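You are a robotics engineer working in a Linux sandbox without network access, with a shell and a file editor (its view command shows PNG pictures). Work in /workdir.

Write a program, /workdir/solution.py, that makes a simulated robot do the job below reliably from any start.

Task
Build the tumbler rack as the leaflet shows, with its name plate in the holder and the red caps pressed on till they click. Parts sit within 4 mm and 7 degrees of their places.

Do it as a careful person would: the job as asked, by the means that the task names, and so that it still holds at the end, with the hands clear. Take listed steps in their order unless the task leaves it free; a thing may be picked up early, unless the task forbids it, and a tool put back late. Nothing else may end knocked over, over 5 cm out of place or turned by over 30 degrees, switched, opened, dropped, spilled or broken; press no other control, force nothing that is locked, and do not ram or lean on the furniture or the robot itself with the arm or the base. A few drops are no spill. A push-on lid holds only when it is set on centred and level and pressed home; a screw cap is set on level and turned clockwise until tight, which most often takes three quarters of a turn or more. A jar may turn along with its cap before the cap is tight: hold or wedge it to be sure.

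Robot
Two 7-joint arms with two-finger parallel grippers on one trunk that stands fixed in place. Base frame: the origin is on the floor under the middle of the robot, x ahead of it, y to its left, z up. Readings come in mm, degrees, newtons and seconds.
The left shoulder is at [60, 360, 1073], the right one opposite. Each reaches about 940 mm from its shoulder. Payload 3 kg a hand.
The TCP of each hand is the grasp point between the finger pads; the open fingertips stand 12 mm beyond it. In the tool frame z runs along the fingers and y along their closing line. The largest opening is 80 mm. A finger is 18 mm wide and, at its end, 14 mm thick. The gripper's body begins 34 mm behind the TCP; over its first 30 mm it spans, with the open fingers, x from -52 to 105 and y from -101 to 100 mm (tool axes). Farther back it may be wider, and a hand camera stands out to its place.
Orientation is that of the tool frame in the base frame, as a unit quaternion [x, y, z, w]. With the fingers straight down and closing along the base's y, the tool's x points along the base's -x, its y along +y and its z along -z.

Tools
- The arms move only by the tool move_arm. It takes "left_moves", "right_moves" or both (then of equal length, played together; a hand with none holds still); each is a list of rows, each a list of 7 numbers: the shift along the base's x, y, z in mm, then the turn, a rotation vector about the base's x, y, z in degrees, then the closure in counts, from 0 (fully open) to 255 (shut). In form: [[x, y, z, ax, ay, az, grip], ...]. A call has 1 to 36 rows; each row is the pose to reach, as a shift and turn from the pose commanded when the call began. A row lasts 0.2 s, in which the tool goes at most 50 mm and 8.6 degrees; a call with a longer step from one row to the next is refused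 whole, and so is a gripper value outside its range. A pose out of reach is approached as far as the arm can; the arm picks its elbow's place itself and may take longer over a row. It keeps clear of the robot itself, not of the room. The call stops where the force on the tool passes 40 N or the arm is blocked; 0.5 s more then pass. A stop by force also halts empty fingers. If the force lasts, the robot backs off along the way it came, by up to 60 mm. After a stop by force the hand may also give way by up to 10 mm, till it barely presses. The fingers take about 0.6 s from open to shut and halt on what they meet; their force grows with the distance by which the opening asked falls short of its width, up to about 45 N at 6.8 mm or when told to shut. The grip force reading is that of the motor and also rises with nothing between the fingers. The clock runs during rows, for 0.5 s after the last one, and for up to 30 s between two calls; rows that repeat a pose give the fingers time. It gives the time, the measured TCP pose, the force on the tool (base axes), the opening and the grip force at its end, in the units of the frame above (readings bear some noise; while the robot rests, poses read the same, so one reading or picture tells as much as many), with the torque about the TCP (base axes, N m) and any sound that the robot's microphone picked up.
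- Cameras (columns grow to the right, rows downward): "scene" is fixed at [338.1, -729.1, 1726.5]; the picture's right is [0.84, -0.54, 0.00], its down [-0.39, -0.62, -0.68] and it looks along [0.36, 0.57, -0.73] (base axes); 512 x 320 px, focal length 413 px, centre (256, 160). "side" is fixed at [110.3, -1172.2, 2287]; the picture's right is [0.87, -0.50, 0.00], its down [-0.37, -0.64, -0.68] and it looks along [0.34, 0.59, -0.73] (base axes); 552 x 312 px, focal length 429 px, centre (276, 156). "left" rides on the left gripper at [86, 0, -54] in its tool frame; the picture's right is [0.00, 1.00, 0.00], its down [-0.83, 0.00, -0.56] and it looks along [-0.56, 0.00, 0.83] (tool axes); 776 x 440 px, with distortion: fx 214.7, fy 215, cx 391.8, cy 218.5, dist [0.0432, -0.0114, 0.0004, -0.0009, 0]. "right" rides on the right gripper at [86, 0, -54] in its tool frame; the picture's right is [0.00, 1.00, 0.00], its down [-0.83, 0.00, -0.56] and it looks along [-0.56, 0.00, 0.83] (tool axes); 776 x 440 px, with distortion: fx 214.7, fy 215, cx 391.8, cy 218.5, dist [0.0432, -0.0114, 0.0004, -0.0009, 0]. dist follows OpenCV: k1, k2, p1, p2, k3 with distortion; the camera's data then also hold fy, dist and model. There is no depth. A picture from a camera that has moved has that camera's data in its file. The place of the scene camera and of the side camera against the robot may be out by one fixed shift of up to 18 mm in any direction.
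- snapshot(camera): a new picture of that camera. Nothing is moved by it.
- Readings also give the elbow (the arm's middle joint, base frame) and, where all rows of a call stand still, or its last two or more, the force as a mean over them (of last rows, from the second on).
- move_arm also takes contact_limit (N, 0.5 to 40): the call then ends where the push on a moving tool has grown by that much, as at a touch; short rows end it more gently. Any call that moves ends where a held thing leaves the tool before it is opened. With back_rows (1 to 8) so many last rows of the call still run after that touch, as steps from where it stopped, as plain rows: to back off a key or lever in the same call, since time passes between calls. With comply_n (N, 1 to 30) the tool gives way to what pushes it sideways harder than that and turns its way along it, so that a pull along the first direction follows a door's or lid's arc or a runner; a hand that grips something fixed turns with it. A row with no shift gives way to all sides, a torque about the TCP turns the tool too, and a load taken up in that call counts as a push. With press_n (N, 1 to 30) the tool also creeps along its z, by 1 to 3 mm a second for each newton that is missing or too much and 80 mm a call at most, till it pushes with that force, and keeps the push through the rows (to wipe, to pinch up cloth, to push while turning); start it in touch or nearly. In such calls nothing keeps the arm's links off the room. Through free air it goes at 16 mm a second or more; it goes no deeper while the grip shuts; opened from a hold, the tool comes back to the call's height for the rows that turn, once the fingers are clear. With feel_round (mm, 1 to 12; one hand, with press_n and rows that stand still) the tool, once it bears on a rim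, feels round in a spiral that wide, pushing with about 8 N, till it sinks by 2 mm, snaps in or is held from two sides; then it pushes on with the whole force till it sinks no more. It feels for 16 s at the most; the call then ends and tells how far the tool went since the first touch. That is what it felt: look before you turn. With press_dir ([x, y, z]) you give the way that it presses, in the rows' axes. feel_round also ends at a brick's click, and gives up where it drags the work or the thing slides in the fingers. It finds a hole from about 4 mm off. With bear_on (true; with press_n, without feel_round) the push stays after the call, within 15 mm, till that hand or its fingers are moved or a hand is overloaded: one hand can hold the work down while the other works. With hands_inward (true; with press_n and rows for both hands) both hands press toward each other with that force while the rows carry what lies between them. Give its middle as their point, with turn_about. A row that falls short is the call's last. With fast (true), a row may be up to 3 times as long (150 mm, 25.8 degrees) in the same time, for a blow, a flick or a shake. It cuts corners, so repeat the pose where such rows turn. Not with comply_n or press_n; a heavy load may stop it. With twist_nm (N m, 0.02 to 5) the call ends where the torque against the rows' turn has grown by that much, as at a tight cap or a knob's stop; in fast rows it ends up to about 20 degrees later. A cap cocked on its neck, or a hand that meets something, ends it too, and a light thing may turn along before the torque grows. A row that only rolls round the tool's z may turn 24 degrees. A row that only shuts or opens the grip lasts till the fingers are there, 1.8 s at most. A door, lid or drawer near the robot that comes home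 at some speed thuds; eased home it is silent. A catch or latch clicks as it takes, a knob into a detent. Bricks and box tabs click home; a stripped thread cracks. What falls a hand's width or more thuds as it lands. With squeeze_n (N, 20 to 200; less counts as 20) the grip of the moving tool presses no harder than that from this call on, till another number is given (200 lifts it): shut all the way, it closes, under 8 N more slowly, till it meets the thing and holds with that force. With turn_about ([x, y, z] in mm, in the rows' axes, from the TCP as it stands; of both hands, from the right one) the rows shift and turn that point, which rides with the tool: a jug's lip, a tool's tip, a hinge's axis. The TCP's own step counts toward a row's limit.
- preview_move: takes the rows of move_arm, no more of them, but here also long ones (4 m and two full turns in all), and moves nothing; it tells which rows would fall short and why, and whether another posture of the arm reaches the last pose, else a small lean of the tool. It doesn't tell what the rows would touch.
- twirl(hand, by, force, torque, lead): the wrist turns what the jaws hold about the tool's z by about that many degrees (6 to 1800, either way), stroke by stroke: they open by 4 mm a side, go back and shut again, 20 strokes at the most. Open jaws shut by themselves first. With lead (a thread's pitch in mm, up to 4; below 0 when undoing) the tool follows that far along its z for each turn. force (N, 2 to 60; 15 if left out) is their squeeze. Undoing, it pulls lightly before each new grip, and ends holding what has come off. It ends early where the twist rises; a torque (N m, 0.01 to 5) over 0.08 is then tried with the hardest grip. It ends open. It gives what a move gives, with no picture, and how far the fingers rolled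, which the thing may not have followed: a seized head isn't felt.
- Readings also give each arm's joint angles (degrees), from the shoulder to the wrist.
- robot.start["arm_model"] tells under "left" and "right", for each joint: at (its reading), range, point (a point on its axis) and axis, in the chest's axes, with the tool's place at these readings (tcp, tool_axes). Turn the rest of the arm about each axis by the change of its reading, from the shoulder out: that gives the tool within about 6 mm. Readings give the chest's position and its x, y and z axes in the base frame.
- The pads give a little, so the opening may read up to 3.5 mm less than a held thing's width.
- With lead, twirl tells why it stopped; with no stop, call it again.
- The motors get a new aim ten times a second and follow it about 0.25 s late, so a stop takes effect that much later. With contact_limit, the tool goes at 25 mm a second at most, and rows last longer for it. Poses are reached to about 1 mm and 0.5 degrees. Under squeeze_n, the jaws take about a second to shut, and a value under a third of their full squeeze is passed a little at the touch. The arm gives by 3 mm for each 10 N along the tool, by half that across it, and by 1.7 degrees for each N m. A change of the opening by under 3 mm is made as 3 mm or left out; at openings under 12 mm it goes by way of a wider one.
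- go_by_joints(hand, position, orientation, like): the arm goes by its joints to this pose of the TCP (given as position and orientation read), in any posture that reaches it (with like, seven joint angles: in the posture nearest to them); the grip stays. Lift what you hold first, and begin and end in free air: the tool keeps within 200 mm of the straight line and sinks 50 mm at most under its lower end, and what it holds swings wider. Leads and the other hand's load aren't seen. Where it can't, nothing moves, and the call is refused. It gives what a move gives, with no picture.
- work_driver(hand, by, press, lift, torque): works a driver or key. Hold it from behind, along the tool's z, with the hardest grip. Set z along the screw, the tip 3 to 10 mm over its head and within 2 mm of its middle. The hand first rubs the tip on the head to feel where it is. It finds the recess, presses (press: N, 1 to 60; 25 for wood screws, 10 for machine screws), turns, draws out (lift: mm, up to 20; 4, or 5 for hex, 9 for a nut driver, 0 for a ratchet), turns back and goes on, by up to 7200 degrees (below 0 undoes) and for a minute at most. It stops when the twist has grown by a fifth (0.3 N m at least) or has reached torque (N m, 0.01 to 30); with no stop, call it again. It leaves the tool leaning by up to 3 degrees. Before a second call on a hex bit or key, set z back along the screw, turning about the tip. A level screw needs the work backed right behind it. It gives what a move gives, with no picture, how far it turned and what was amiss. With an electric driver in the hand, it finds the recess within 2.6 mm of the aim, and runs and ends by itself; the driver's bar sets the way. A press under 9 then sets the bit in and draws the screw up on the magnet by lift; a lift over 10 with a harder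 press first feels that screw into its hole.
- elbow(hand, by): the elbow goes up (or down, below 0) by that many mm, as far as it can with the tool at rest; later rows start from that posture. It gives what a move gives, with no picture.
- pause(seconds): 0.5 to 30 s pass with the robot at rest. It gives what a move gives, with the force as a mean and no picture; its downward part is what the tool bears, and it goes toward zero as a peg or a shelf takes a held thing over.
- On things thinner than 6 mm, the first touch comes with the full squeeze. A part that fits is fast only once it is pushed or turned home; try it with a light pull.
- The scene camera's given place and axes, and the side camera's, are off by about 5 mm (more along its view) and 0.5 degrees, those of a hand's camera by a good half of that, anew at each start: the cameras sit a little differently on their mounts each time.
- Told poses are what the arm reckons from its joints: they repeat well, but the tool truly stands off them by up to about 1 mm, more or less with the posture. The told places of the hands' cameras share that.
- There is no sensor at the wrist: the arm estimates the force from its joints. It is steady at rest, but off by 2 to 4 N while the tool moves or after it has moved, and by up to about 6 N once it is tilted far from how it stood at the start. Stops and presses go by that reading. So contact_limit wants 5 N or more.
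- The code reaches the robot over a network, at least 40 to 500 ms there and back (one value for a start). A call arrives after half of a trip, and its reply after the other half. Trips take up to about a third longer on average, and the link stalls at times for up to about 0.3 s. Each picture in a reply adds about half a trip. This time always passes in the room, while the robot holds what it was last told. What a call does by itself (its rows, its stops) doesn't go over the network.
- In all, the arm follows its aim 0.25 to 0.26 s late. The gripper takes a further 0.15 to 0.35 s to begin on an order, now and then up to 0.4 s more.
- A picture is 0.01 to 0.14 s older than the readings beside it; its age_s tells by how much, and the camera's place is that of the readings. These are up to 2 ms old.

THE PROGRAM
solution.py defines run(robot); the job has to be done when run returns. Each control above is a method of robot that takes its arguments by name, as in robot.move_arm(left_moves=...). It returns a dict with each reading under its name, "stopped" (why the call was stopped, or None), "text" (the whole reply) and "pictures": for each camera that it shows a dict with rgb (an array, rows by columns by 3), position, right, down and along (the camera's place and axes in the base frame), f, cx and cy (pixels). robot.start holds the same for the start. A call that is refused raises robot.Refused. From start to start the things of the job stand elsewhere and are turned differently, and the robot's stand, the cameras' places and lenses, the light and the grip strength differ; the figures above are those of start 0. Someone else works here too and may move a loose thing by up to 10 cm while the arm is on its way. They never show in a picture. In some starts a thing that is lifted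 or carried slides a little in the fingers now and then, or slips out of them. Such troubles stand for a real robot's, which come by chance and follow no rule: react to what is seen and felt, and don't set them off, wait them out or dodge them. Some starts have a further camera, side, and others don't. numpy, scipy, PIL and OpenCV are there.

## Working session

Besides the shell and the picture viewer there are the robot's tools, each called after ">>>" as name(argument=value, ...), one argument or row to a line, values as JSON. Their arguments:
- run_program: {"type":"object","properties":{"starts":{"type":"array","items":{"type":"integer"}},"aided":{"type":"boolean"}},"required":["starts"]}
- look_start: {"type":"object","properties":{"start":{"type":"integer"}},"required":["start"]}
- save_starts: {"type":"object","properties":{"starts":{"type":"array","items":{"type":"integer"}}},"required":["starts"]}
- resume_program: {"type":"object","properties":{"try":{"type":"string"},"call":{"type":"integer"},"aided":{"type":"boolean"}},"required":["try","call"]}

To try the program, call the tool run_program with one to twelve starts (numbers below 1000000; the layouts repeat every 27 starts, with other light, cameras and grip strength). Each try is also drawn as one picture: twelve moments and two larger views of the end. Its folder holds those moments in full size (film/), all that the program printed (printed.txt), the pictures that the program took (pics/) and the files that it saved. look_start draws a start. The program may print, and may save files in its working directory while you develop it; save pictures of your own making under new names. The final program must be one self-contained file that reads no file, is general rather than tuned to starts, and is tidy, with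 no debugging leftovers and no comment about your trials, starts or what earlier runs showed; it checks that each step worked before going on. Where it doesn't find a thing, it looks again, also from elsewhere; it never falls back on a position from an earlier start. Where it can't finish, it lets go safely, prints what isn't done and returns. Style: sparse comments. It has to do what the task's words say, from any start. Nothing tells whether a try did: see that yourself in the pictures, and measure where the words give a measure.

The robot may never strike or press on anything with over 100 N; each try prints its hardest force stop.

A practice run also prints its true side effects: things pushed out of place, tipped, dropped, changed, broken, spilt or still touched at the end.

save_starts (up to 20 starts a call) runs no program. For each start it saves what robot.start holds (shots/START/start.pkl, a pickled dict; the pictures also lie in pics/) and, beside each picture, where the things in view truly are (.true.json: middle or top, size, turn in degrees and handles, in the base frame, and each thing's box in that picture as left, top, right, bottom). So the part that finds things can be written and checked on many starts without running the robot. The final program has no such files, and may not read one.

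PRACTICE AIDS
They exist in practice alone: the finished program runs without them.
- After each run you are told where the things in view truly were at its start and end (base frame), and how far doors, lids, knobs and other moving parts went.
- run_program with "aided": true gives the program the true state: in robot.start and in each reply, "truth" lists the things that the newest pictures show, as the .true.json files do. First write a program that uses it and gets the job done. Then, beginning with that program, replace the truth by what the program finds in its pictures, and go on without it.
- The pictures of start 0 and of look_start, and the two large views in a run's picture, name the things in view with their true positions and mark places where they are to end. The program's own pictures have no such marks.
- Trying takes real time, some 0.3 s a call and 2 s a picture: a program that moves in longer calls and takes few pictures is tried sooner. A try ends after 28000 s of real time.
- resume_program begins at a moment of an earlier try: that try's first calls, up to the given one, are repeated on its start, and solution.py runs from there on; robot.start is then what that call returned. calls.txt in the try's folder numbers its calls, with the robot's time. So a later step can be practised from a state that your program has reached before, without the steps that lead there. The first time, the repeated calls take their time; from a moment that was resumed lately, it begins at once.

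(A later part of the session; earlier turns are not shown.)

View /workdir/v/m0.png

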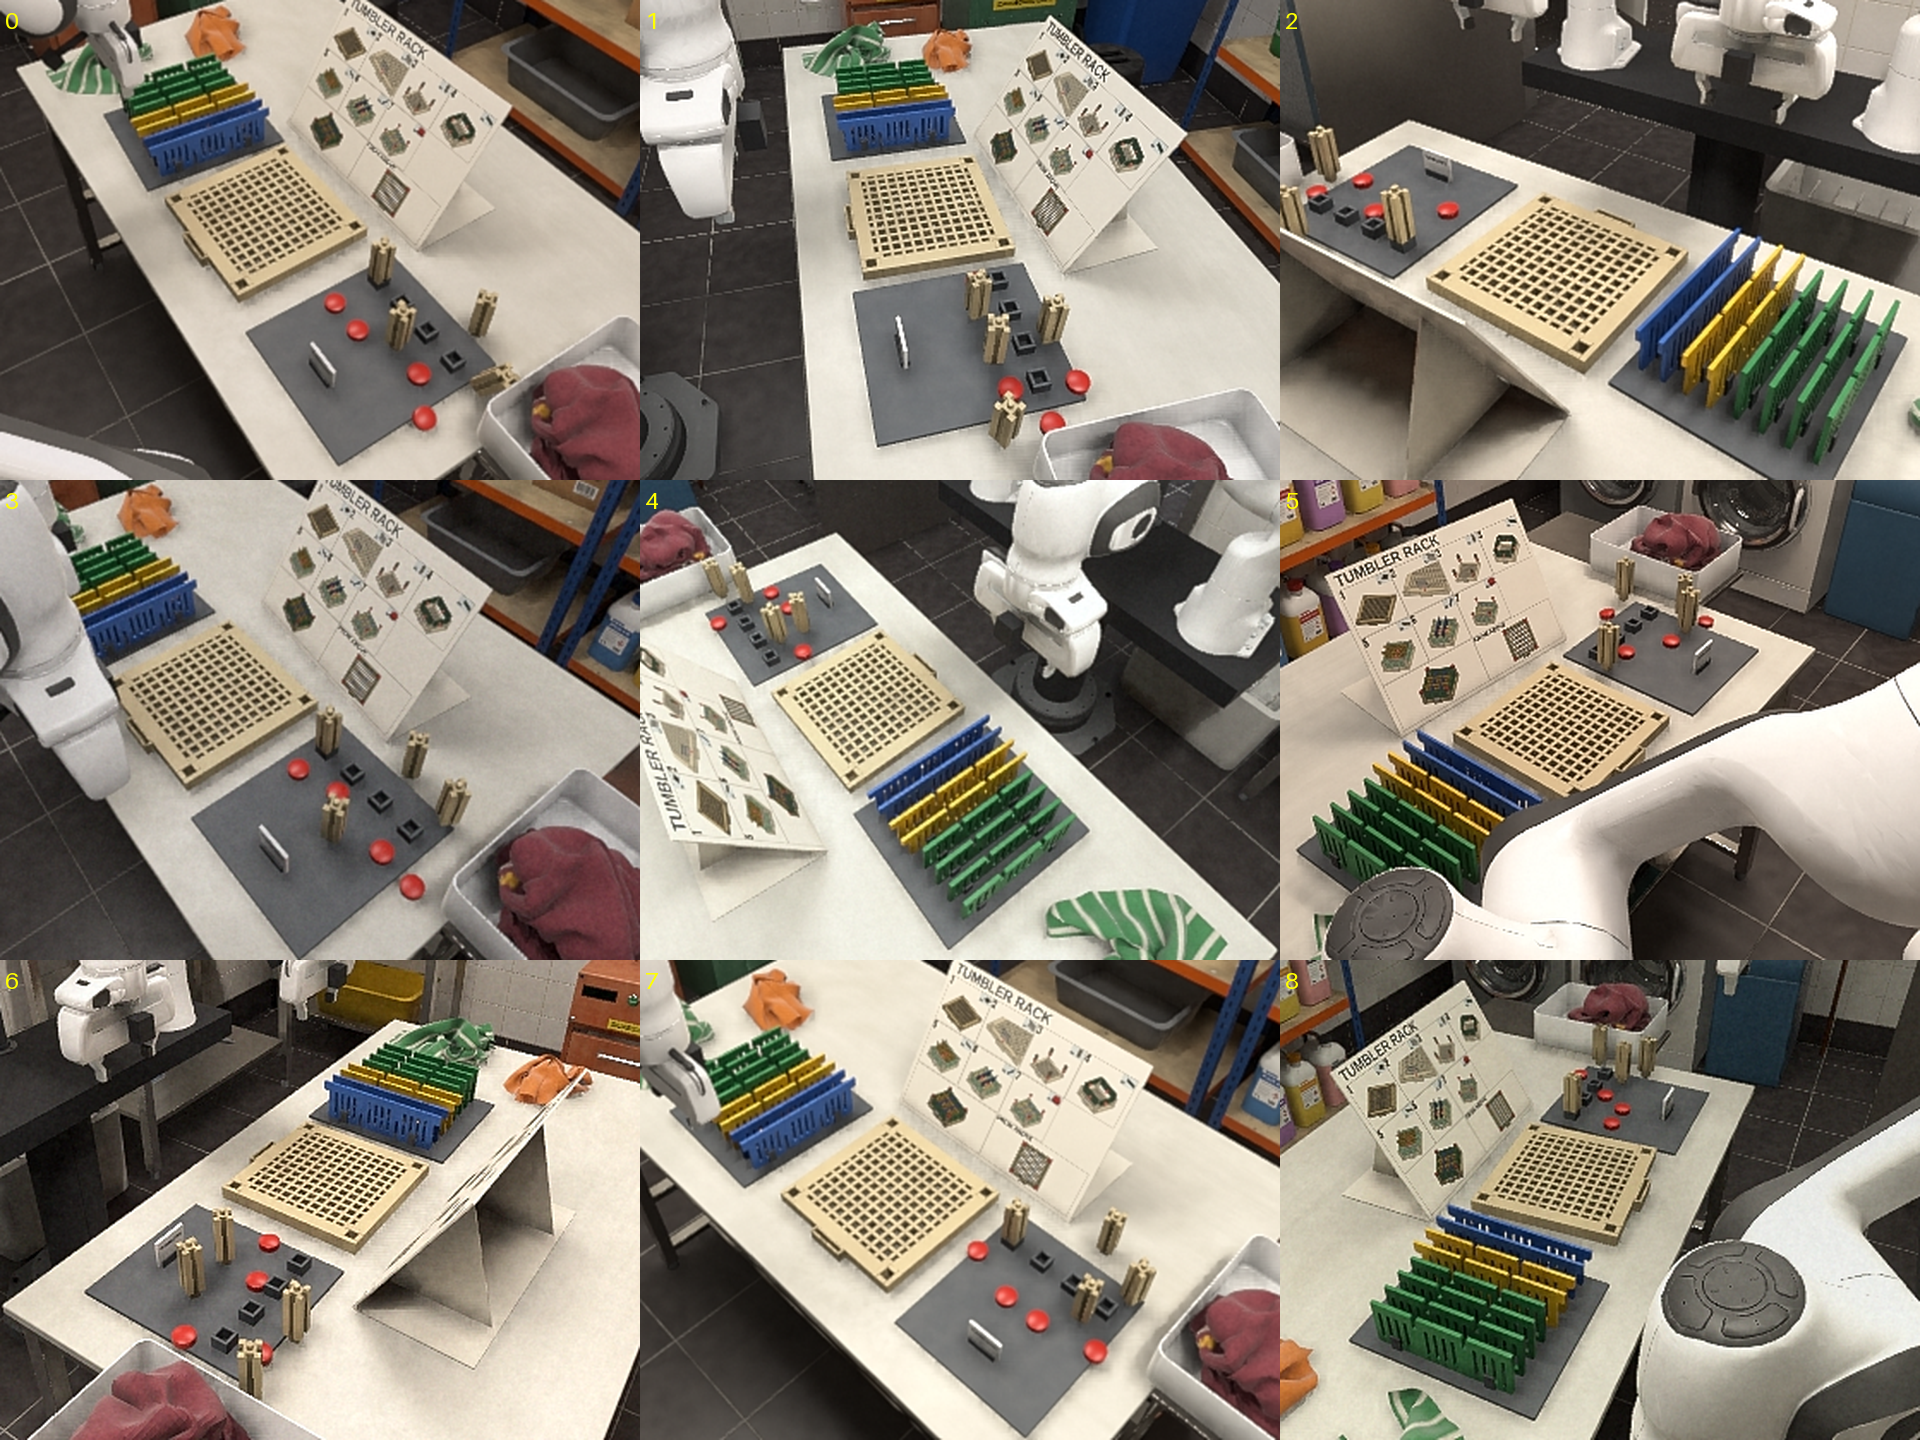

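View /workdir/v/m1.png

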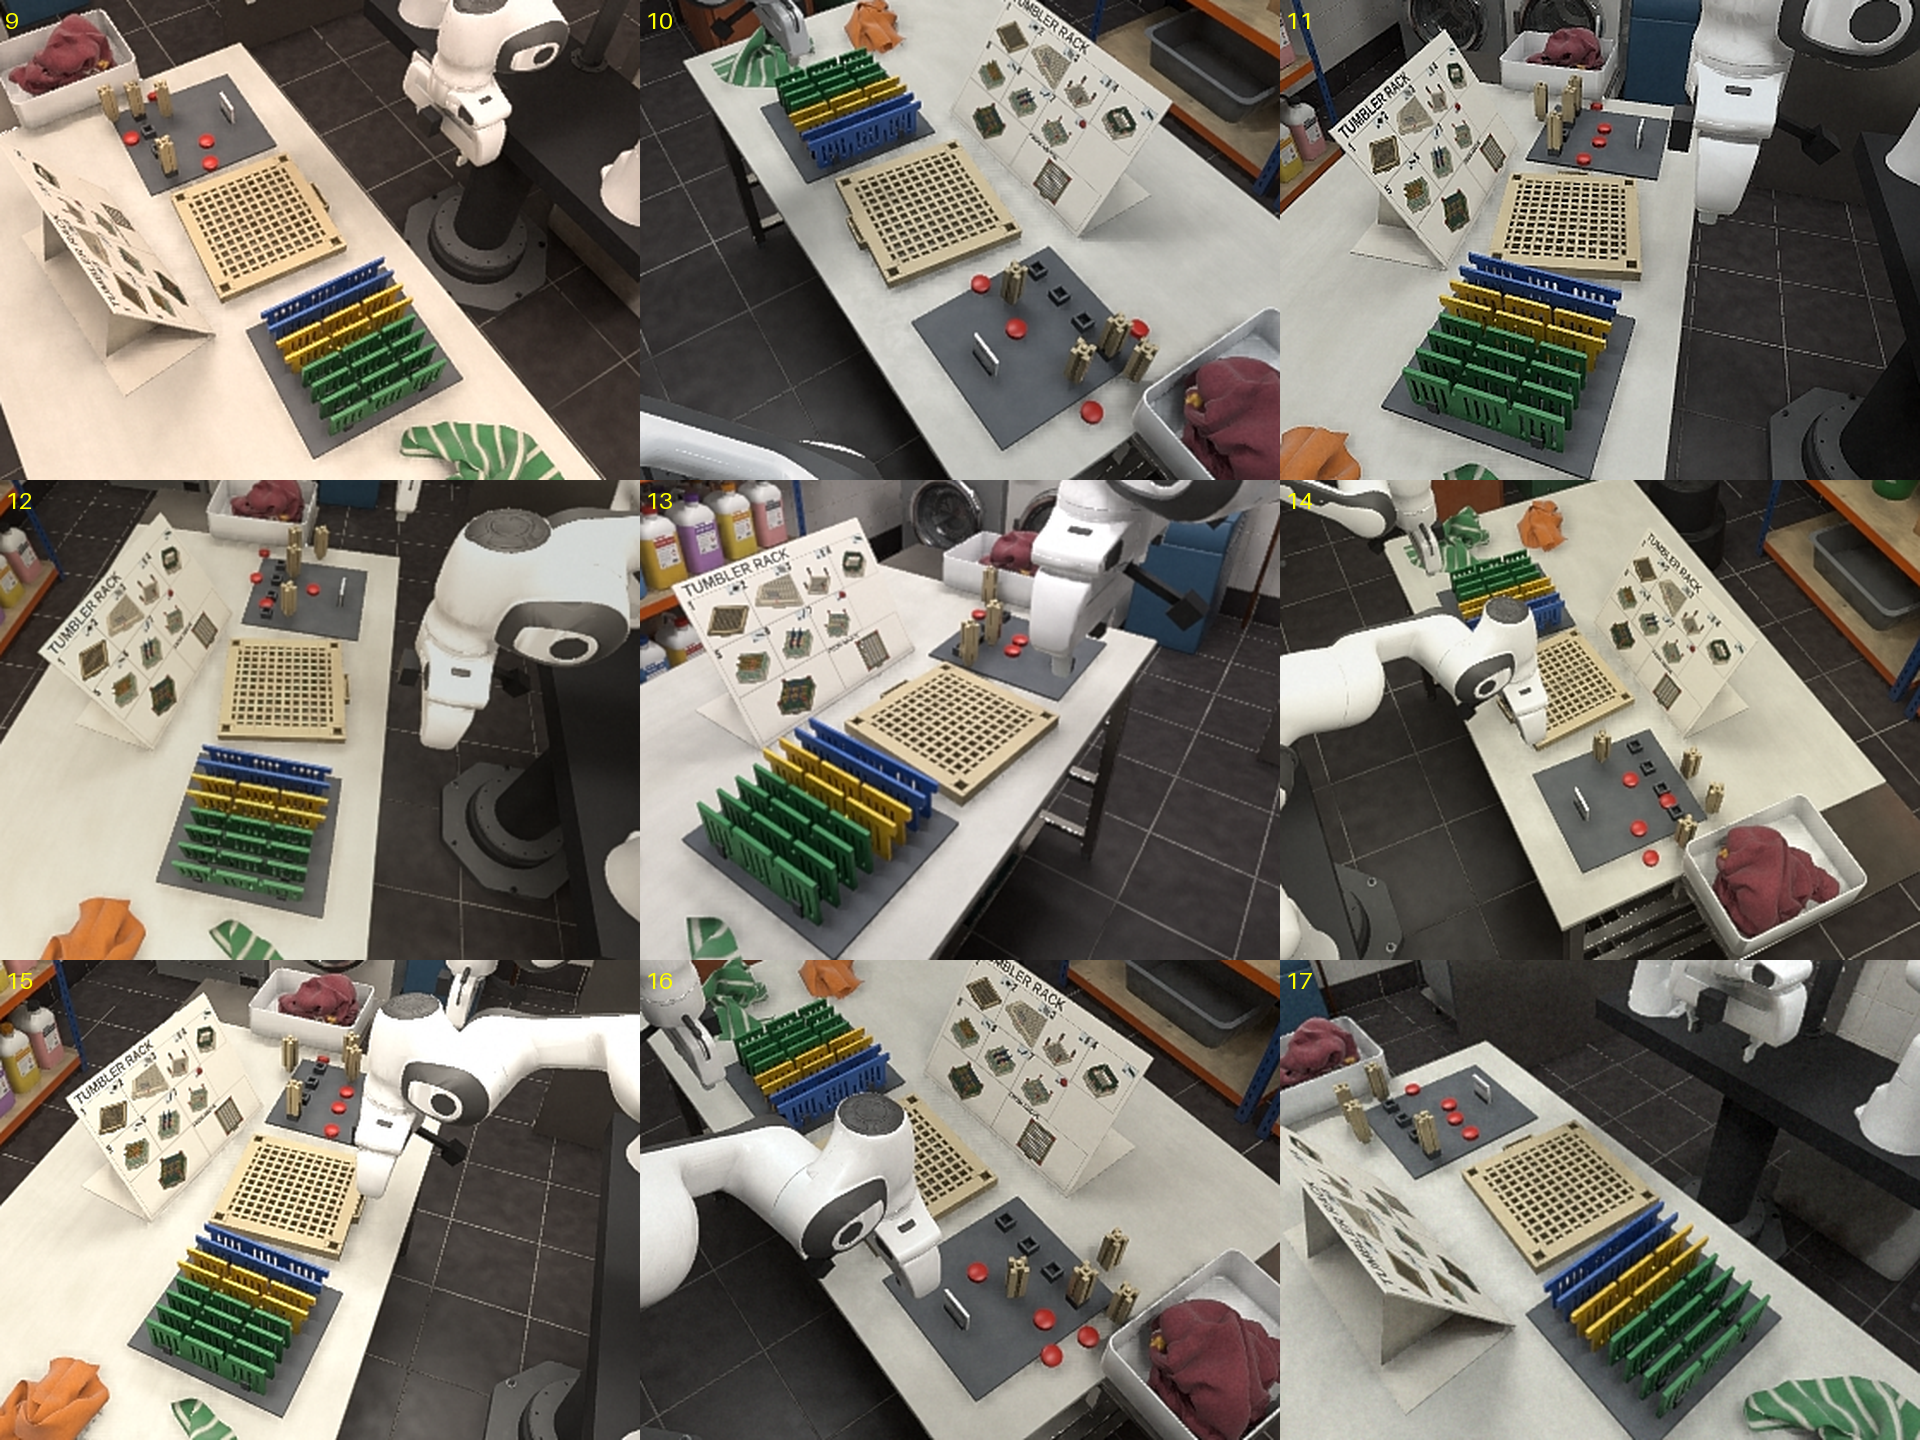

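View /workdir/v/m2.png

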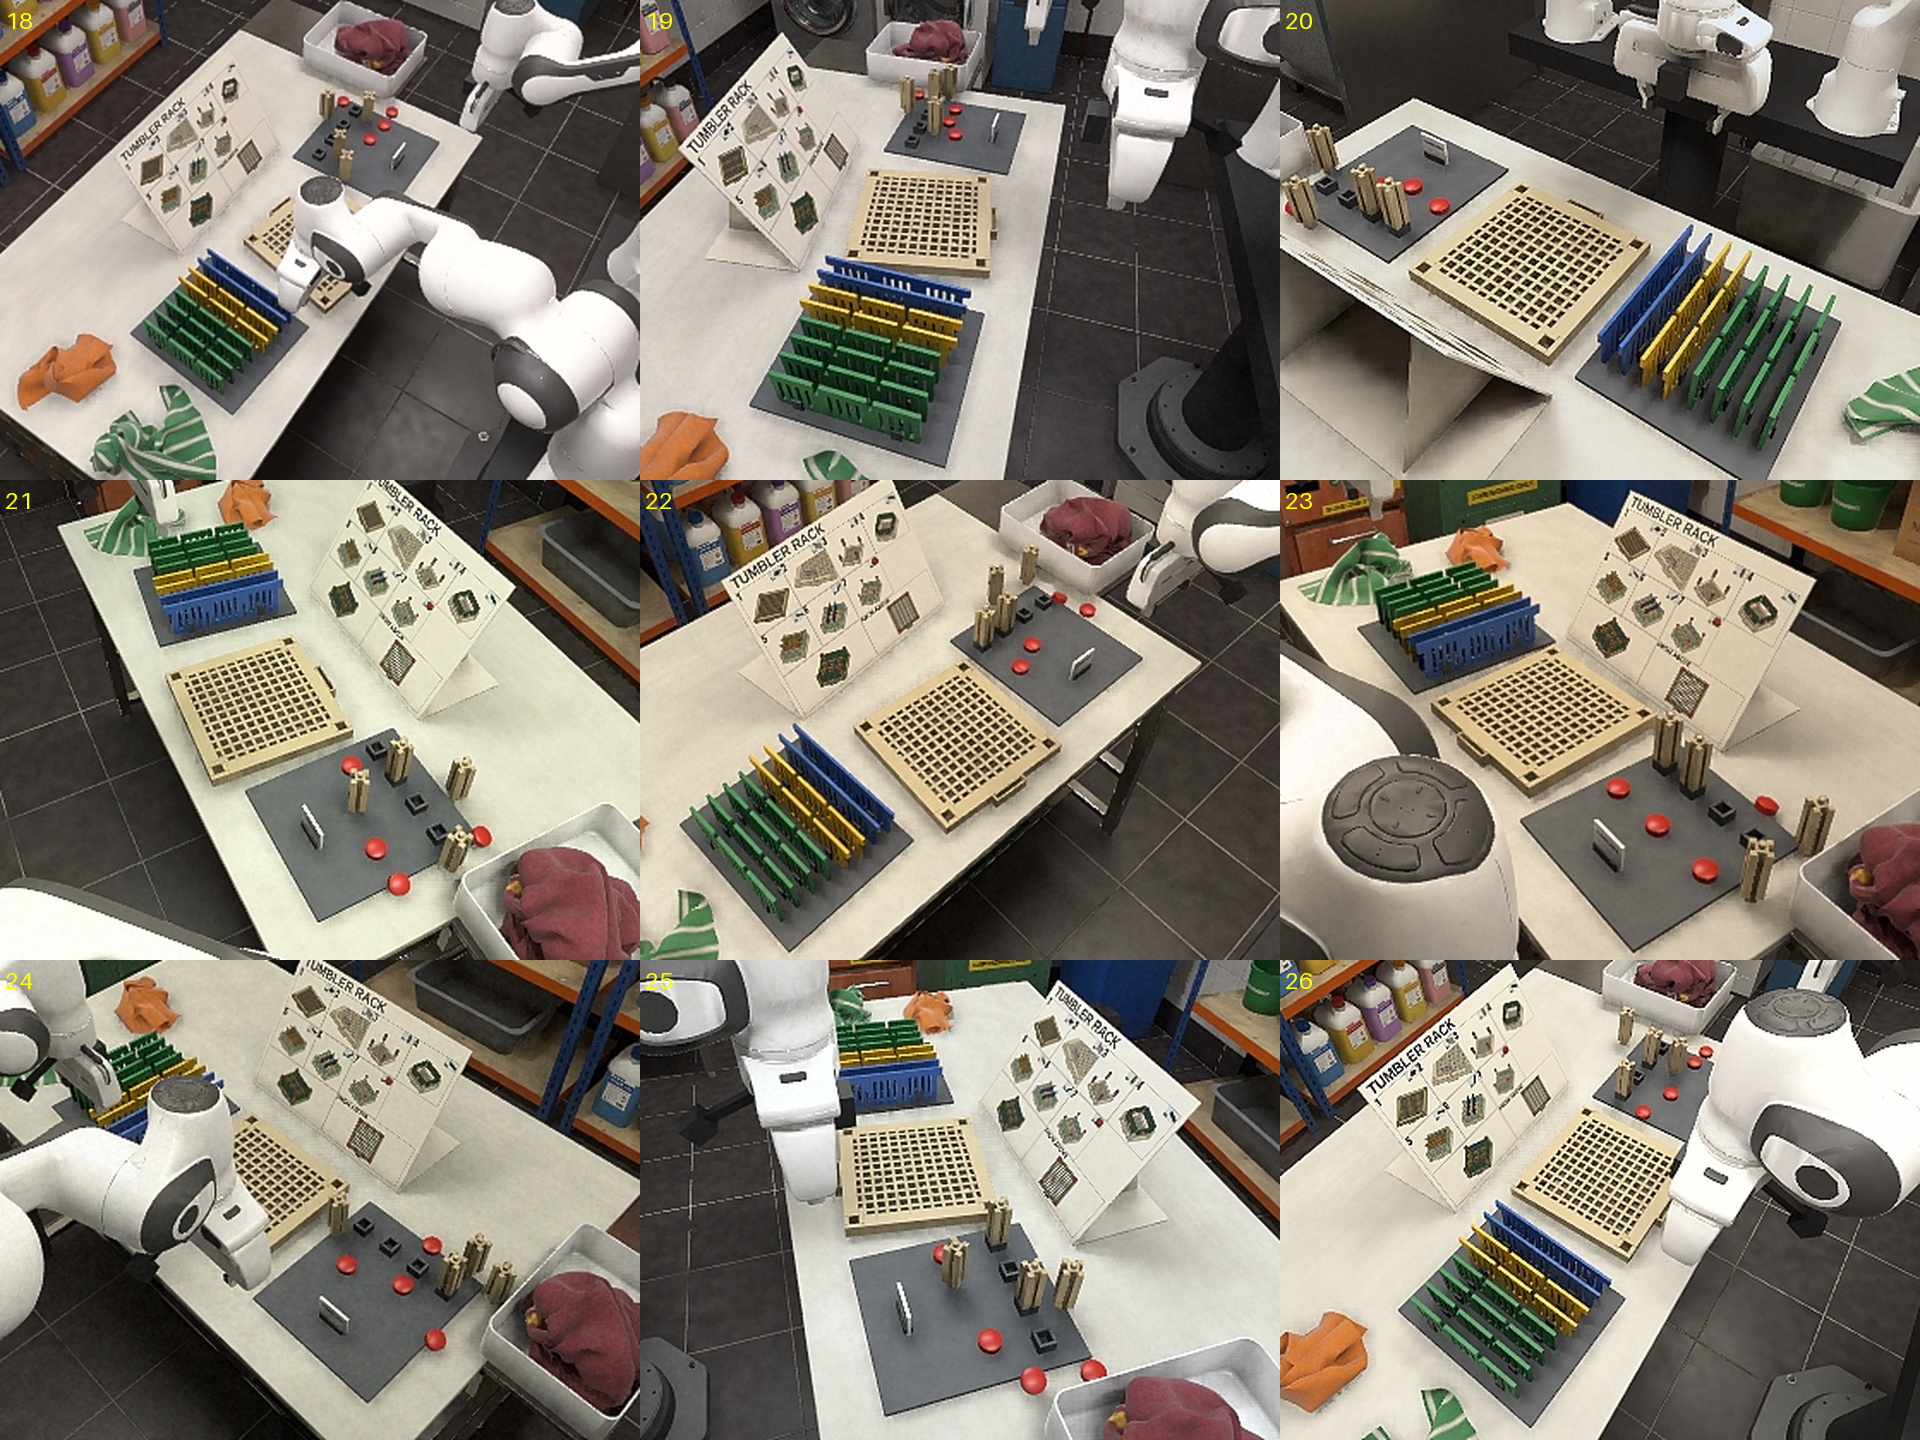

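```bash
cd /workdir; python3 - <<'E'
import json,pickle,glob
for s in range(27):
    T={}
    for f in glob.glob(f'/workdir/shots/{s}/pics/*.true.json'):
        for t in json.load(open(f))['things']:
            T[(t['name'],tuple(t['centre']))]=t
    g=lambda n:[t for k,t in sorted(T.items()) if t['name']==n]
    f=lambda t:'(%d,%d,%d|%d%s)'%(t['centre'][0],t['centre'][1],t['foot_top_z'][0],t['yaw'],' T%d'%t['tilt'] if t['tilt'] else '')
    print(s,'F',f(g('rack floor')[0]),'N',f(g('name plate')[0]),'U',f(min(g('upper divider'),key=lambda t:t['centre'][1])),'P',*map(f,g('corner post')),'C',*map(f,g('post cap')))
    o=set(k[0] for k in T)-{'rack floor','name plate','upper divider','lower divider','corner post','post cap','rack wall'}
    if o: print(o)
for s in range(0,30,3):
    st=pickle.load(open(f'/workdir/shots/{s}/start.pkl','rb'))
    for c in ('left','right'):
        p=st['pictures'][c]; print(s,c,p['f'],p['fy'],p['cx'],p['cy'],p['dist'],p['rgb'].shape,(p['position']-st[c+'_position']).round(1),p['along'],p['right'])
E
```

```text
0 F (771,38,740|-89) N (685,-285,748|-90) U (778,232,748|-4) P (811,-307,748|106) (865,-192,750|-90) (874,-446,737|1 T23) (939,-353,740|128) C (775,-254,748|-90) (775,-192,748|-90)
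1 F (777,3,740|-91) N (685,-285,748|-90) U (775,226,748|0) P (791,-441,740|-58) (810,-247,748|-83) (813,-328,748|75) (904,-313,748|-91) C (829,-185,748|-63) (920,-391,748|-43)
2 F (776,39,740|-92) N (685,-285,748|-90) U (774,234,748|-5) P (790,-445,740|-80) (865,-192,750|-90) (936,-420,740|-22) (943,-341,740|19) C (762,-194,748|39) (830,-289,748|33)
3 F (775,25,740|-90) N (685,-285,748|-90) U (768,234,748|0) P (770,-314,748|-63) (865,-192,750|-90) (920,-398,748|148) (943,-305,740|-52) C (804,-194,748|-4) (824,-265,748|-98)
4 F (774,77,740|-87) N (700,-226,748|-90) U (775,276,748|0) P (785,-171,748|-25) (842,-331,748|-3) (842,-173,748|-155) (882,-391,740|93) C (819,-112,748|-59) (928,-298,748|167)
5 F (775,-25,740|-90) N (685,-335,748|-90) U (783,185,748|1) P (773,-426,748|-92) (816,-479,740|-59) (826,-220,748|-4) (955,-463,740|86) C (774,-369,748|159) (824,-281,748|85)
6 F (775,-24,740|-90) N (685,-335,748|-90) U (775,176,748|0) P (762,-296,748|136) (768,-380,748|-115) (938,-360,740|-175) (947,-477,740|33) C (796,-225,748|-159) (814,-454,748|50)
7 F (775,25,740|-90) N (681,-285,748|-89) U (766,240,748|-3) P (826,-356,748|104) (859,-189,750|-89) (905,-393,748|162) (960,-307,740|101) C (770,-252,748|-89) (803,-162,748|147)
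8 F (775,-41,740|-86) N (685,-335,748|-90) U (764,192,748|0) P (784,-482,740|-115) (820,-421,748|-90) (865,-242,750|-90) (907,-494,740|97) C (775,-304,748|-90) (775,-242,748|-90)
9 F (771,14,740|-94) N (688,-281,748|-92) U (762,241,748|-3) P (808,-353,748|-104) (864,-382,750|-92) (872,-196,750|-92) (918,-402,748|92) C (768,-231,748|157) (908,-323,748|87)
10 F (771,-8,740|-97) N (685,-335,748|-90) U (765,192,748|-3) P (788,-433,748|22) (791,-264,748|-74) (865,-428,750|-90) (873,-480,740|17) C (763,-316,748|-69) (765,-211,748|-75)
11 F (776,27,740|10) N (685,-285,748|-90) U (764,241,748|-4) P (865,-378,750|-90) (865,-316,750|-90) (865,-192,750|-90) (942,-339,740|-175) C (775,-254,748|-90) (794,-175,748|-53)
12 F (771,72,740|-81) N (685,-235,748|-90) U (769,288,748|0) P (766,-397,740|-61) (811,-155,748|129) (824,-296,748|41) (838,-387,740|-51) C (762,-251,748|177) (922,-266,748|-92)
13 F (756,23,740|82) N (685,-285,748|-90) U (769,224,748|-2) P (790,-432,740|-178) (829,-264,748|-80) (829,-163,748|-37) (935,-435,740|94) C (775,-254,748|-90) (920,-360,748|-177)
14 F (773,45,740|-84) N (685,-285,748|-90) U (761,239,748|-1) P (781,-187,748|-163) (845,-443,740|96) (940,-304,740|95) (941,-399,740|-123) C (768,-445,740|10) (815,-265,748|-175)
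15 F (776,31,740|-87) N (685,-285,748|-90) U (761,236,748|-4) P (780,-370,748|136) (804,-431,740|63) (865,-192,750|-90) (940,-363,740|158) C (766,-173,748|135) (775,-254,748|-90)
16 F (771,23,740|-90) N (685,-285,748|-90) U (775,226,748|0) P (788,-308,748|-30) (865,-378,750|-90) (897,-439,740|-80) (954,-358,740|89) C (765,-428,740|-85 T16) (836,-437,740|65)
17 F (725,34,740|-4) N (685,-285,748|-90) U (777,232,748|1) P (865,-425,740|97) (865,-192,750|-90) (947,-395,740|171) (952,-323,740|86) C (775,-254,748|-90) (775,-192,748|-90)
18 F (720,-19,740|78) N (685,-335,748|-90) U (771,196,748|-5) P (770,-213,748|22) (820,-263,748|118) (826,-422,748|113) (921,-369,748|171) C (782,-362,748|2) (913,-445,748|-78)
19 F (776,87,740|-79) N (698,-238,748|-91) U (767,296,748|-1) P (837,-204,748|173) (849,-386,740|75) (876,-335,750|-91) (932,-281,748|-13) C (788,-209,748|-91) (929,-365,748|-71)
20 F (786,82,740|-90) N (685,-235,748|-90) U (775,276,748|0) P (825,-375,740|-77) (865,-204,750|-90) (865,-142,750|-90) (941,-278,740|-78) C (775,-204,748|-90) (786,-127,748|-8)
21 F (730,4,740|87) N (685,-285,748|-90) U (768,242,748|-7) P (773,-275,748|150) (853,-429,740|-71) (865,-254,750|-90) (937,-327,740|76) C (762,-422,737|-20 T24) (809,-200,748|-32)
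22 F (723,-38,740|-93) N (685,-335,748|-90) U (778,181,748|3) P (865,-304,750|-90) (865,-242,750|-90) (944,-462,740|-64) (947,-359,740|141) C (771,-254,748|87) (791,-489,740|92)
23 F (776,-77,740|-84) N (685,-385,748|-90) U (781,124,748|0) P (801,-536,740|136) (865,-354,750|-90) (865,-292,750|-90) (920,-526,740|155) C (775,-292,748|-90) (933,-439,737|132 T21)
24 F (775,25,740|-90) N (685,-285,748|-90) U (770,230,748|-5) P (824,-163,748|60) (865,-378,750|-90) (914,-442,740|57) (923,-384,748|-100) C (783,-226,748|73) (921,-304,748|41)
25 F (773,-35,740|-98) N (685,-335,748|-90) U (778,193,748|-4) P (773,-299,748|42) (865,-366,750|-90) (865,-242,750|-90) (918,-379,748|156) C (775,-242,748|-90) (914,-487,740|-74)
26 F (775,25,740|-90) N (685,-285,748|-90) U (767,233,748|-4) P (803,-322,748|126) (865,-316,750|-90) (865,-192,750|-90) (958,-359,740|-76) C (775,-254,748|-90) (800,-169,748|-72)
0 left 214.7 215.0 391.8 218.5 [ 0.0432 -0.0114  0.0004 -0.0009  0.    ] (440, 776, 3) [-87.3   0.6  54.7] [ 5.622e-01 -5.000e-04 -8.270e-01] [9.e-04 1.e+00 1.e-04]
0 right 214.7 215.0 391.8 218.5 [ 0.0432 -0.0114  0.0004 -0.0009  0.    ] (440, 776, 3) [-85.1  -1.3  54.1] [ 5.613e-01 -4.000e-04 -8.275e-01] [ 7.e-04  1.e+00 -1.e-04]
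3 left 214.7 215.0 391.8 218.5 [ 0.0432 -0.0114  0.0004 -0.0009  0.    ] (440, 776, 3) [-86.1  -1.1  54.7] [ 0.5607  0.     -0.8281] [1.2e-03 1.0e+00 7.0e-04]
3 right 214.7 215.0 391.8 218.5 [ 0.0432 -0.0114  0.0004 -0.0009  0.    ] (440, 776, 3) [-85.5   1.7  54.2] [ 5.609e-01 -4.000e-04 -8.279e-01] [9.e-04 1.e+00 2.e-04]
6 left 214.7 215.0 391.8 218.5 [ 0.0432 -0.0114  0.0004 -0.0009  0.    ] (440, 776, 3) [-87.4   0.1  54.7] [ 5.616e-01  3.000e-04 -8.274e-01] [-1.e-03  1.e+00 -3.e-04]
6 right 214.7 215.0 391.8 218.5 [ 0.0432 -0.0114  0.0004 -0.0009  0.    ] (440, 776, 3) [-84.7  -0.6  54.2] [ 5.621e-01  4.000e-04 -8.271e-01] [-5.e-04  1.e+00  1.e-04]
9 left 214.7 215.0 391.8 218.5 [ 0.0432 -0.0114  0.0004 -0.0009  0.    ] (440, 776, 3) [-86.3   1.   54.5] [ 0.5618 -0.0014 -0.8273] [ 1.5e-03  1.0e+00 -6.0e-04]
9 right 214.7 215.0 391.8 218.5 [ 0.0432 -0.0114  0.0004 -0.0009  0.    ] (440, 776, 3) [-86.6  -0.7  53.6] [ 5.632e-01 -8.000e-04 -8.264e-01] [ 4.e-04  1.e+00 -6.e-04]
12 left 214.7 215.0 391.8 218.5 [ 0.0432 -0.0114  0.0004 -0.0009  0.    ] (440, 776, 3) [-85.8   1.   54.4] [ 0.5624 -0.     -0.8268] [-3.e-04  1.e+00 -3.e-04]
12 right 214.7 215.0 391.8 218.5 [ 0.0432 -0.0114  0.0004 -0.0009  0.    ] (440, 776, 3) [-87.   -0.7  54.1] [ 5.625e-01 -3.000e-04 -8.268e-01] [-1.e-04  1.e+00 -4.e-04]
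15 left 214.7 215.0 391.8 218.5 [ 0.0432 -0.0114  0.0004 -0.0009  0.    ] (440, 776, 3) [-86.7  -0.9  54.6] [ 5.620e-01 -4.000e-04 -8.271e-01] [ 4.e-04  1.e+00 -2.e-04]
15 right 214.7 215.0 391.8 218.5 [ 0.0432 -0.0114  0.0004 -0.0009  0.    ] (440, 776, 3) [-85.4   0.9  54.3] [ 5.623e-01 -6.000e-04 -8.269e-01] [ 5.e-04  1.e+00 -5.e-04]
18 left 214.7 215.0 391.8 218.5 [ 0.0432 -0.0114  0.0004 -0.0009  0.    ] (440, 776, 3) [-87.5  -0.1  54.6] [ 5.622e-01  7.000e-04 -8.270e-01] [0.0019 1.     0.0021]
18 right 214.7 215.0 391.8 218.5 [ 0.0432 -0.0114  0.0004 -0.0009  0.    ] (440, 776, 3) [-84.8  -0.5  54.2] [ 0.5613  0.0014 -0.8276] [-2.2e-03  1.0e+00  3.0e-04]
21 left 214.7 215.0 391.8 218.5 [ 0.0432 -0.0114  0.0004 -0.0009  0.    ] (440, 776, 3) [-85.6   1.   54.6] [ 0.5605 -0.0024 -0.8282] [ 0.0021  1.     -0.0014]
21 right 214.7 215.0 391.8 218.5 [ 0.0432 -0.0114  0.0004 -0.0009  0.    ] (440, 776, 3) [-88.6  -0.6  53.1] [ 0.5618 -0.0011 -0.8272] [ 1.2e-03  1.0e+00 -6.0e-04]
24 left 214.7 215.0 391.8 218.5 [ 0.0432 -0.0114  0.0004 -0.0009  0.    ] (440, 776, 3) [-85.1  -1.1  54.7] [ 5.622e-01  5.000e-04 -8.270e-01] [6.e-04 1.e+00 1.e-03]
24 right 214.7 215.0 391.8 218.5 [ 0.0432 -0.0114  0.0004 -0.0009  0.    ] (440, 776, 3) [-86.3   1.6  54. ] [ 5.621e-01  7.000e-04 -8.271e-01] [-4.e-04  1.e+00  6.e-04]
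27 left 214.7 215.0 391.8 218.5 [ 0.0432 -0.0114  0.0004 -0.0009  0.    ] (440, 776, 3) [-85.4   0.3  54.8] [ 0.5603 -0.002  -0.8282] [ 0.0014  1.     -0.0014]
27 right 214.7 215.0 391.8 218.5 [ 0.0432 -0.0114  0.0004 -0.0009  0.    ] (440, 776, 3) [-86.9  -0.2  54.2] [ 0.5618 -0.0023 -0.8273] [ 2.6e-03  1.0e+00 -9.0e-04]
```

>>> look_start(
  start=13,
)

```text
time_s: 0.0
left_position: [494.7, 178.3, 1071.5]
left_orientation: [-0.002, 1.0, 0.0, 0.0]
left_force: [0.0, 0.0, 0.0]
left_moment: [0.0, 0.0, 0.0]
left_finger_gap: 80.0
left_finger_force: 0.1
left_joint angles: [14.6, -13.1, 7.7, 133.0, 2.0, 59.9, 21.2]
left_elbow: [64.9, 347.1, 1399.0]
right_position: [559.2, -314.2, 1013.0]
right_orientation: [0.0, 1.0, 0.0, 0.0]
right_force: [0.0, 0.0, 0.0]
right_moment: [0.0, 0.0, 0.0]
right_finger_gap: 80.0
right_finger_force: 0.1
right_joint angles: [2.2, -3.8, 3.0, 132.2, 0.2, 51.6, 5.0]
right_elbow: [121.0, -353.2, 1394.1]
chest position: [0.2, -0.3, 1073.1]
chest axes: [[1.0, 0.0, 0.0], [0.0, 1.0, 0.0], [0.0, 0.0, 1.0]]
pictures: runs/003_start13/pics/000_scene.png, runs/003_start13/pics/000_right.png, runs/003_start13/pics/000_left.png, runs/003_start13/pics/000_side.png
```

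View /workdir/runs/003_start13/pics/000_right.png

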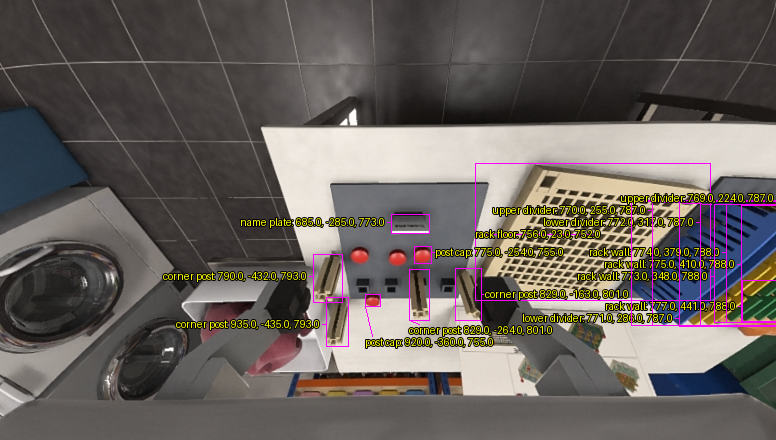

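```bash
cd /workdir; mkdir -p dev; cat > dev/x0.py <<'E'
import pickle, time
import numpy as np
from scipy.spatial.transform import Rotation as Rot
DOWN=Rot.from_quat([0,1,0,0])
def ori(yaw=0,pitch=0,roll=0):
    # pitch>0: fingers lean forward (away from the camera side)
    return Rot.from_euler('z',yaw,degrees=True)*Rot.from_euler('y',-pitch,degrees=True)*Rot.from_euler('x',roll,degrees=True)*DOWN
class X:
    def __init__(s,robot):
        s.r=robot; s.last=robot.start; s.g={'left':0,'right':0}; s.n=0; s.shots=[]
    def pose(s,h): return np.array(s.last[h+'_position']),Rot.from_quat(s.last[h+'_orientation'])
    def go(s,h,p=None,R=None,g=None,step=45,show=False,**k):
        p0,R0=s.pose(h)
        p=p0 if p is None else np.array(p,float); R=R0 if R is None else R
        if g is not None: s.g[h]=g
        d=p-p0; w=(R*R0.inv()).as_rotvec(degrees=True)
        n=int(max(1,np.ceil(np.linalg.norm(d)/step),np.ceil(np.linalg.norm(w)/8)))
        rows=[[*(d*(i+1)/n),*(w*(i+1)/n),s.g[h]] for i in range(n)]
        r=s.r.move_arm(**{h+'_moves':[[float(a) for a in x] for x in rows]},**k); s.last=r
        p1,R1=s.pose(h)
        print(h,'to',p.round(1),'err',(p1-p).round(1),(R1*R.inv()).as_rotvec(degrees=True).round(2),'F',r[h+'_force'],'gap',r[h+'_finger_gap'],'J',r[h+'_joint angles'],'t',r['time_s'],r['stopped'],list(r.get('pictures',{})))
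        if show: print(r['text']); print([k for k in r])
        return r
    def snap(s,c,tag=''):
        r=s.r.snapshot(camera=c)
        s.shots.append((tag,c,r))
        return r
    def save(s): pickle.dump(s.shots,open('shots.pkl','wb'))
E
cat dev/x0.py > solution.py; cat >> solution.py <<'E'
def run(robot):
    x=X(robot)
    print([a for a in dir(robot) if not a.startswith('_')])
    x.go('right',[560,-400,1050],ori(),show=True)
    x.go('left',[800,80,1020],ori(0,20)); r=x.snap('left'); print(r['text'],list(r))
    x.go('left',[860,130,1010],ori(0,25)); x.snap('left')
    x.go('left',[930,130,1020],ori(0,25)); x.snap('left')
    x.go('left',[930,-10,1020],ori(0,25)); x.snap('left')
    x.go('left',[890,-10,950],ori(0,25)); x.snap('left')
    x.go('left',[890,130,950],ori(0,25)); x.snap('left')
    x.go('left',[860,130,890],ori(0,25)); x.snap('left')
    x.go('left',[860,0,890],ori(0,25)); x.snap('left')
    x.go('left',[800,25,900],ori(0,-10)); x.snap('left')
    x.snap('scene');x.snap('side')
    x.save()
E
python3 - <<'E'
import pickle,numpy as np
def ray(p,u,v): 
    d=p['along']+p['right']*(u-p['cx'])/p['f']+p['down']*(v-p['cy'])/p['f']; return p['position'],d
st=pickle.load(open('/workdir/shots/0/start.pkl','rb')); p=st['pictures']['scene']
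for u,v in [(512,365),(815,665),(993,567)]:
    o,d=ray(p,130+u/4,20+v/4); print(o+d*(740-o[2])/d[2])
for (u,v),y in [((658,55),257),((1035,325),-130)]:
    o,d=ray(p,130+u/4,20+v/4); print(o+d*(y-o[1])/d[1])
E
```

```text
[965.27747688 244.37321201 740.        ]
[ 971.46915122 -177.86855427  740.        ]
[1159.14159931 -175.91899711  740.        ]
[1117.2499955   257.          999.73958935]
[1184.2204134 -130.         947.7342044]
```

>>> run_program(
  starts=[3],
)

```text
start 3: the program ran to its end; ended at 15 s after 21 calls; force stops 0; side effects: none; picture: runs/004_start3/film.png
truly, at the start (base frame, mm): rack floor middle [775.0, 25.0, 752.0], turned -90.0 degrees; corner post middle [865.0, -192.0, 803.0], turned -90.0 degrees; corner post middle [943.0, -305.0, 793.0], turned -52.0 degrees; corner post middle [770.0, -314.0, 801.0], turned -63.0 degrees; corner post middle [920.0, -398.0, 801.0], turned 148.0 degrees; rack wall middle [768.0, 451.0, 788.0], turned 0.0 degrees; rack wall middle [768.0, 420.0, 788.0], turned 0.0 degrees; rack wall middle [768.0, 389.0, 788.0], turned 0.0 degrees; rack wall middle [768.0, 358.0, 788.0], turned 0.0 degrees; lower divider middle [768.0, 327.0, 787.0], turned 0.0 degrees; upper divider middle [768.0, 265.0, 787.0], turned 0.0 degrees; lower divider middle [768.0, 296.0, 787.0], turned 0.0 degrees; upper divider middle [768.0, 234.0, 787.0], turned 0.0 degrees; name plate middle [685.0, -285.0, 773.0], turned -90.0 degrees; post cap middle [804.0, -194.0, 755.0], turned -4.0 degrees; post cap middle [824.0, -265.0, 755.0], turned -98.0 degrees
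truly, at the end (base frame, mm): rack floor middle [775.0, 25.0, 752.0], turned -90.0 degrees; corner post middle [865.0, -192.0, 803.0], turned -90.0 degrees; corner post middle [943.0, -305.0, 793.0], turned -52.0 degrees; corner post middle [770.0, -314.0, 801.0], turned -63.0 degrees; corner post middle [920.0, -398.0, 801.0], turned 148.0 degrees; rack wall middle [768.0, 451.0, 788.0], turned 0.0 degrees; rack wall middle [768.0, 420.0, 788.0], turned 0.0 degrees; rack wall middle [768.0, 389.0, 788.0], turned 0.0 degrees; rack wall middle [768.0, 358.0, 788.0], turned 0.0 degrees; lower divider middle [768.0, 327.0, 787.0], turned 0.0 degrees; upper divider middle [768.0, 265.0, 787.0], turned 0.0 degrees; lower divider middle [768.0, 296.0, 787.0], turned 0.0 degrees; upper divider middle [768.0, 234.0, 787.0], turned 0.0 degrees; name plate middle [685.0, -285.0, 773.0], turned -90.0 degrees; post cap middle [804.0, -194.0, 755.0], turned -4.0 degrees; post cap middle [824.0, -265.0, 755.0], turned -98.0 degrees
.07, -0.01]
left_finger_gap: 80.2
left_finger_force: 0.1
left_joint angles: [12.5, 12.1, 5.7, 115.9, -1.5, 52.1, 19.0]
left_elbow: [201.1, 319.9, 1365.1]
right_position: [560.1, -400.2, 1050.5]
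right_orientation: [-0.001, 1.0, 0.002, -0.001]
right_force: [0.1, -0.7, -0.6]
right_moment: [-0.02, 0.09, 0.01]
right_finger_gap: 80.2
right_finger_force: 0.0
right_joint angles: [2.6, -6.4, -7.1, 129.2, -0.7, 57.3, -4.1]
right_elbow: [106.1, -367.9, 1396.1]
right joints allow a turn about the tool's z of: [120.0, -200.0]
chest position: [-0.0, 0.2, 1072.7]
chest axes: [[1.0, 0.0, 0.0001], [0.0, 1.0, -0.0002], [-0.0001, 0.0002, 1.0]]
['stopped', 'text', 'time_s', 'left_position', 'left_orientation', 'left_force', 'left_moment', 'left_finger_gap', 'left_finger_force', 'left_joint angles', 'left_elbow', 'right_position', 'right_orientation', 'right_force', 'right_moment', 'right_finger_gap', 'right_finger_force', 'right_joint angles', 'right_elbow', "right joints allow a turn about the tool's z of", 'chest position', 'chest axes', 'pictures']
left to [ 800.   80. 1020.] err [ 0.3 -0.9  0.3] [-0.15  0.3   0.21] F [-0.1, 0.5, 0.9] gap 80.2 J [19.9, 38.0, 2.8, 76.3, -12.0, 48.0, 28.6] t 3.3 None []
taken ['stopped', 'text', 'taken', 'pictures']
left to [ 860.  130. 1010.] err [ 0.4  0.3 -0.3] [-0.04  0.04 -0.36] F [-0.6, -0.1, 0.6] gap 80.2 J [15.6, 45.3, 1.9, 67.6, -11.8, 43.6, 23.1] t 4.5 None []
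left to [ 930.  130. 1020.] err [-22.5   0.5  -3.8] [ 0.11 -0.18  0.02] F [1.4, -0.2, 1.2] gap 80.2 J [15.9, 66.8, 1.8, 28.6, -9.8, 60.7, 19.3] t 6.3 None []
left to [ 930.  -10. 1020.] err [-22.7 138.8  -3.2] [ 0.11 -0.29  0.02] F [0.5, 1.3, 0.6] gap 80.2 J [16.0, 67.2, 1.7, 27.7, -9.8, 61.0, 19.3] t 7.4 None []
left to [890. -10. 950.] err [ 12.8 122.7  56.9] [ 0.11 -0.18  0.02] F [1.4, 0.3, 0.6] gap 80.2 J [17.4, 69.4, 1.4, 25.0, -10.0, 61.8, 20.5] t 8.7 None []
left to [890. 130. 950.] err [0.6 0.2 1. ] [ 0.09 -0.07  0.14] F [1.3, 0.7, -0.5] gap 80.2 J [16.0, 57.4, 0.7, 55.0, -11.0, 44.0, 22.7] t 10.3 None []
left to [860. 130. 890.] err [-1.1  0.   0.7] [ 0.09 -0.41  0.14] F [1.0, 0.0, 0.8] gap 80.2 J [17.2, 53.9, -0.8, 70.5, -12.6, 31.9, 26.3] t 11.6 None []
left to [860.   0. 890.] err [ 0.1 -0.5 -1.4] [-0.29  0.4  -0.3 ] F [0.5, -0.6, 0.0] gap 80.2 J [26.3, 74.3, -1.4, 32.8, -11.5, 51.1, 31.5] t 13.3 None []
left to [800.  25. 900.] err [ 52.8 -21.8 -10.1] [ -0.14 -31.2   -0.22] F [0.8, -0.3, -0.1] gap 80.2 J [25.8, 73.6, -0.3, 32.5, -10.4, 55.0, 30.1] t 14.4 None []
```

```bash
cd /workdir; ls -R runs/004_start3 | head -60; head -c 1500 runs/004_start3/printed.txt; cat runs/004_start3/calls.txt | cut -c1-250
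```

```text
runs/004_start3:
calls.txt
film
film.png
pics
printed.txt
shots.pkl
solution.py

runs/004_start3/film:
00_0s.png
01_0s.png
02_6s.png
03_6s.png
04_6s.png
05_12s.png
06_12s.png
07_15s.png
08_15s.png
09_15s.png
10_15s.png
11_15s.png

runs/004_start3/pics:
000_left.json
000_left.png
000_right.json
000_right.png
000_scene.json
000_scene.png
000_side.json
000_side.png
003_left.json
003_left.png
005_left.json
005_left.png
008_left.json
008_left.png
010_left.json
010_left.png
012_left.json
012_left.png
014_left.json
014_left.png
017_left.json
017_left.png
019_left.json
019_left.png
021_left.json
021_left.png
022_scene.json
022_scene.png
023_side.json
023_side.png
['Refused', 'start']
right to [ 560. -400. 1050.] err [ 0.1 -0.2  0.5] [0.23 0.11 0.11] F [0.1, -0.7, -0.6] gap 80.2 J [2.6, -6.4, -7.1, 129.2, -0.7, 57.3, -4.1] t 1.6 None []
time_s: 1.6
left_position: [619.3, 179.1, 987.1]
left_orientation: [0.0, 1.0, 0.0, 0.0]
left_force: [0.3, -0.7, 0.4]
left_moment: [0.07, -0.07, -0.01]
left_finger_gap: 80.2
left_finger_force: 0.1
left_joint angles: [12.5, 12.1, 5.7, 115.9, -1.5, 52.1, 19.0]
left_elbow: [201.1, 319.9, 1365.1]
right_position: [560.1, -400.2, 1050.5]
right_orientation: [-0.001, 1.0, 0.002, -0.001]
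right_force: [0.1, -0.7, -0.6]
right_moment: [-0.02, 0.09, 0.01]
right_finger_gap: 80.2
right_finger_force: 0.0
right_joint angles: [2.6, -6.4, -7.1, 129.2, -0.7, 57.3, -4.1]
right_elbow: [106.1, -367.9, 1396.1]
right joints allow a turn about the tool's z of: [120.0, -200.0]
chest position: [-0.0, 0.2, 1072.7]
chest axes: [[1.0, 0.0, 0.0001], [0.0, 1.0, -0.0002], [-0.0001, 0.0002, 1.0]]
['stopped', 'text', 'time_s', 'left_position', 'left_orientation', 'left_force', 'left_moment', 'left_finger_gap', 'left_finger_force', 'left_joint angles', 'left_elbow', 'right_position', 'right_orientation', 'right_force', 'right_moment', 'right_finger_gap', 'right_finger_force', 'right_joint angles', 'right_elbow', "right joints allow a turn about the tool's z of", 'chest position', 'chest axes', 'pictures']
left to [ 800.   80. 1020.] err [ 0.3 -0.9  0.3] [-0.15  0.3   0.21] F [-0.1, 0.5, 0.9] gap 80.2 J [19.9, 38.0, 2.8, 76.3, -12.0, 48.0, 21 1.6 s move_arm
2 3.3 s move_arm
3 3.4 s snapshot
4 4.5 s move_arm
5 4.7 s snapshot
6 6.3 s move_arm
7 6.5 s snapshot
8 7.4 s move_arm
9 7.5 s snapshot
10 8.7 s move_arm
11 8.8 s snapshot
12 10.3 s move_arm
13 10.4 s snapshot
14 11.6 s move_arm
15 11.7 s snapshot
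16 13.3 s move_arm
17 13.5 s snapshot
18 14.4 s move_arm
19 14.5 s snapshot
20 14.7 s snapshot
21 15.0 s snapshot
```

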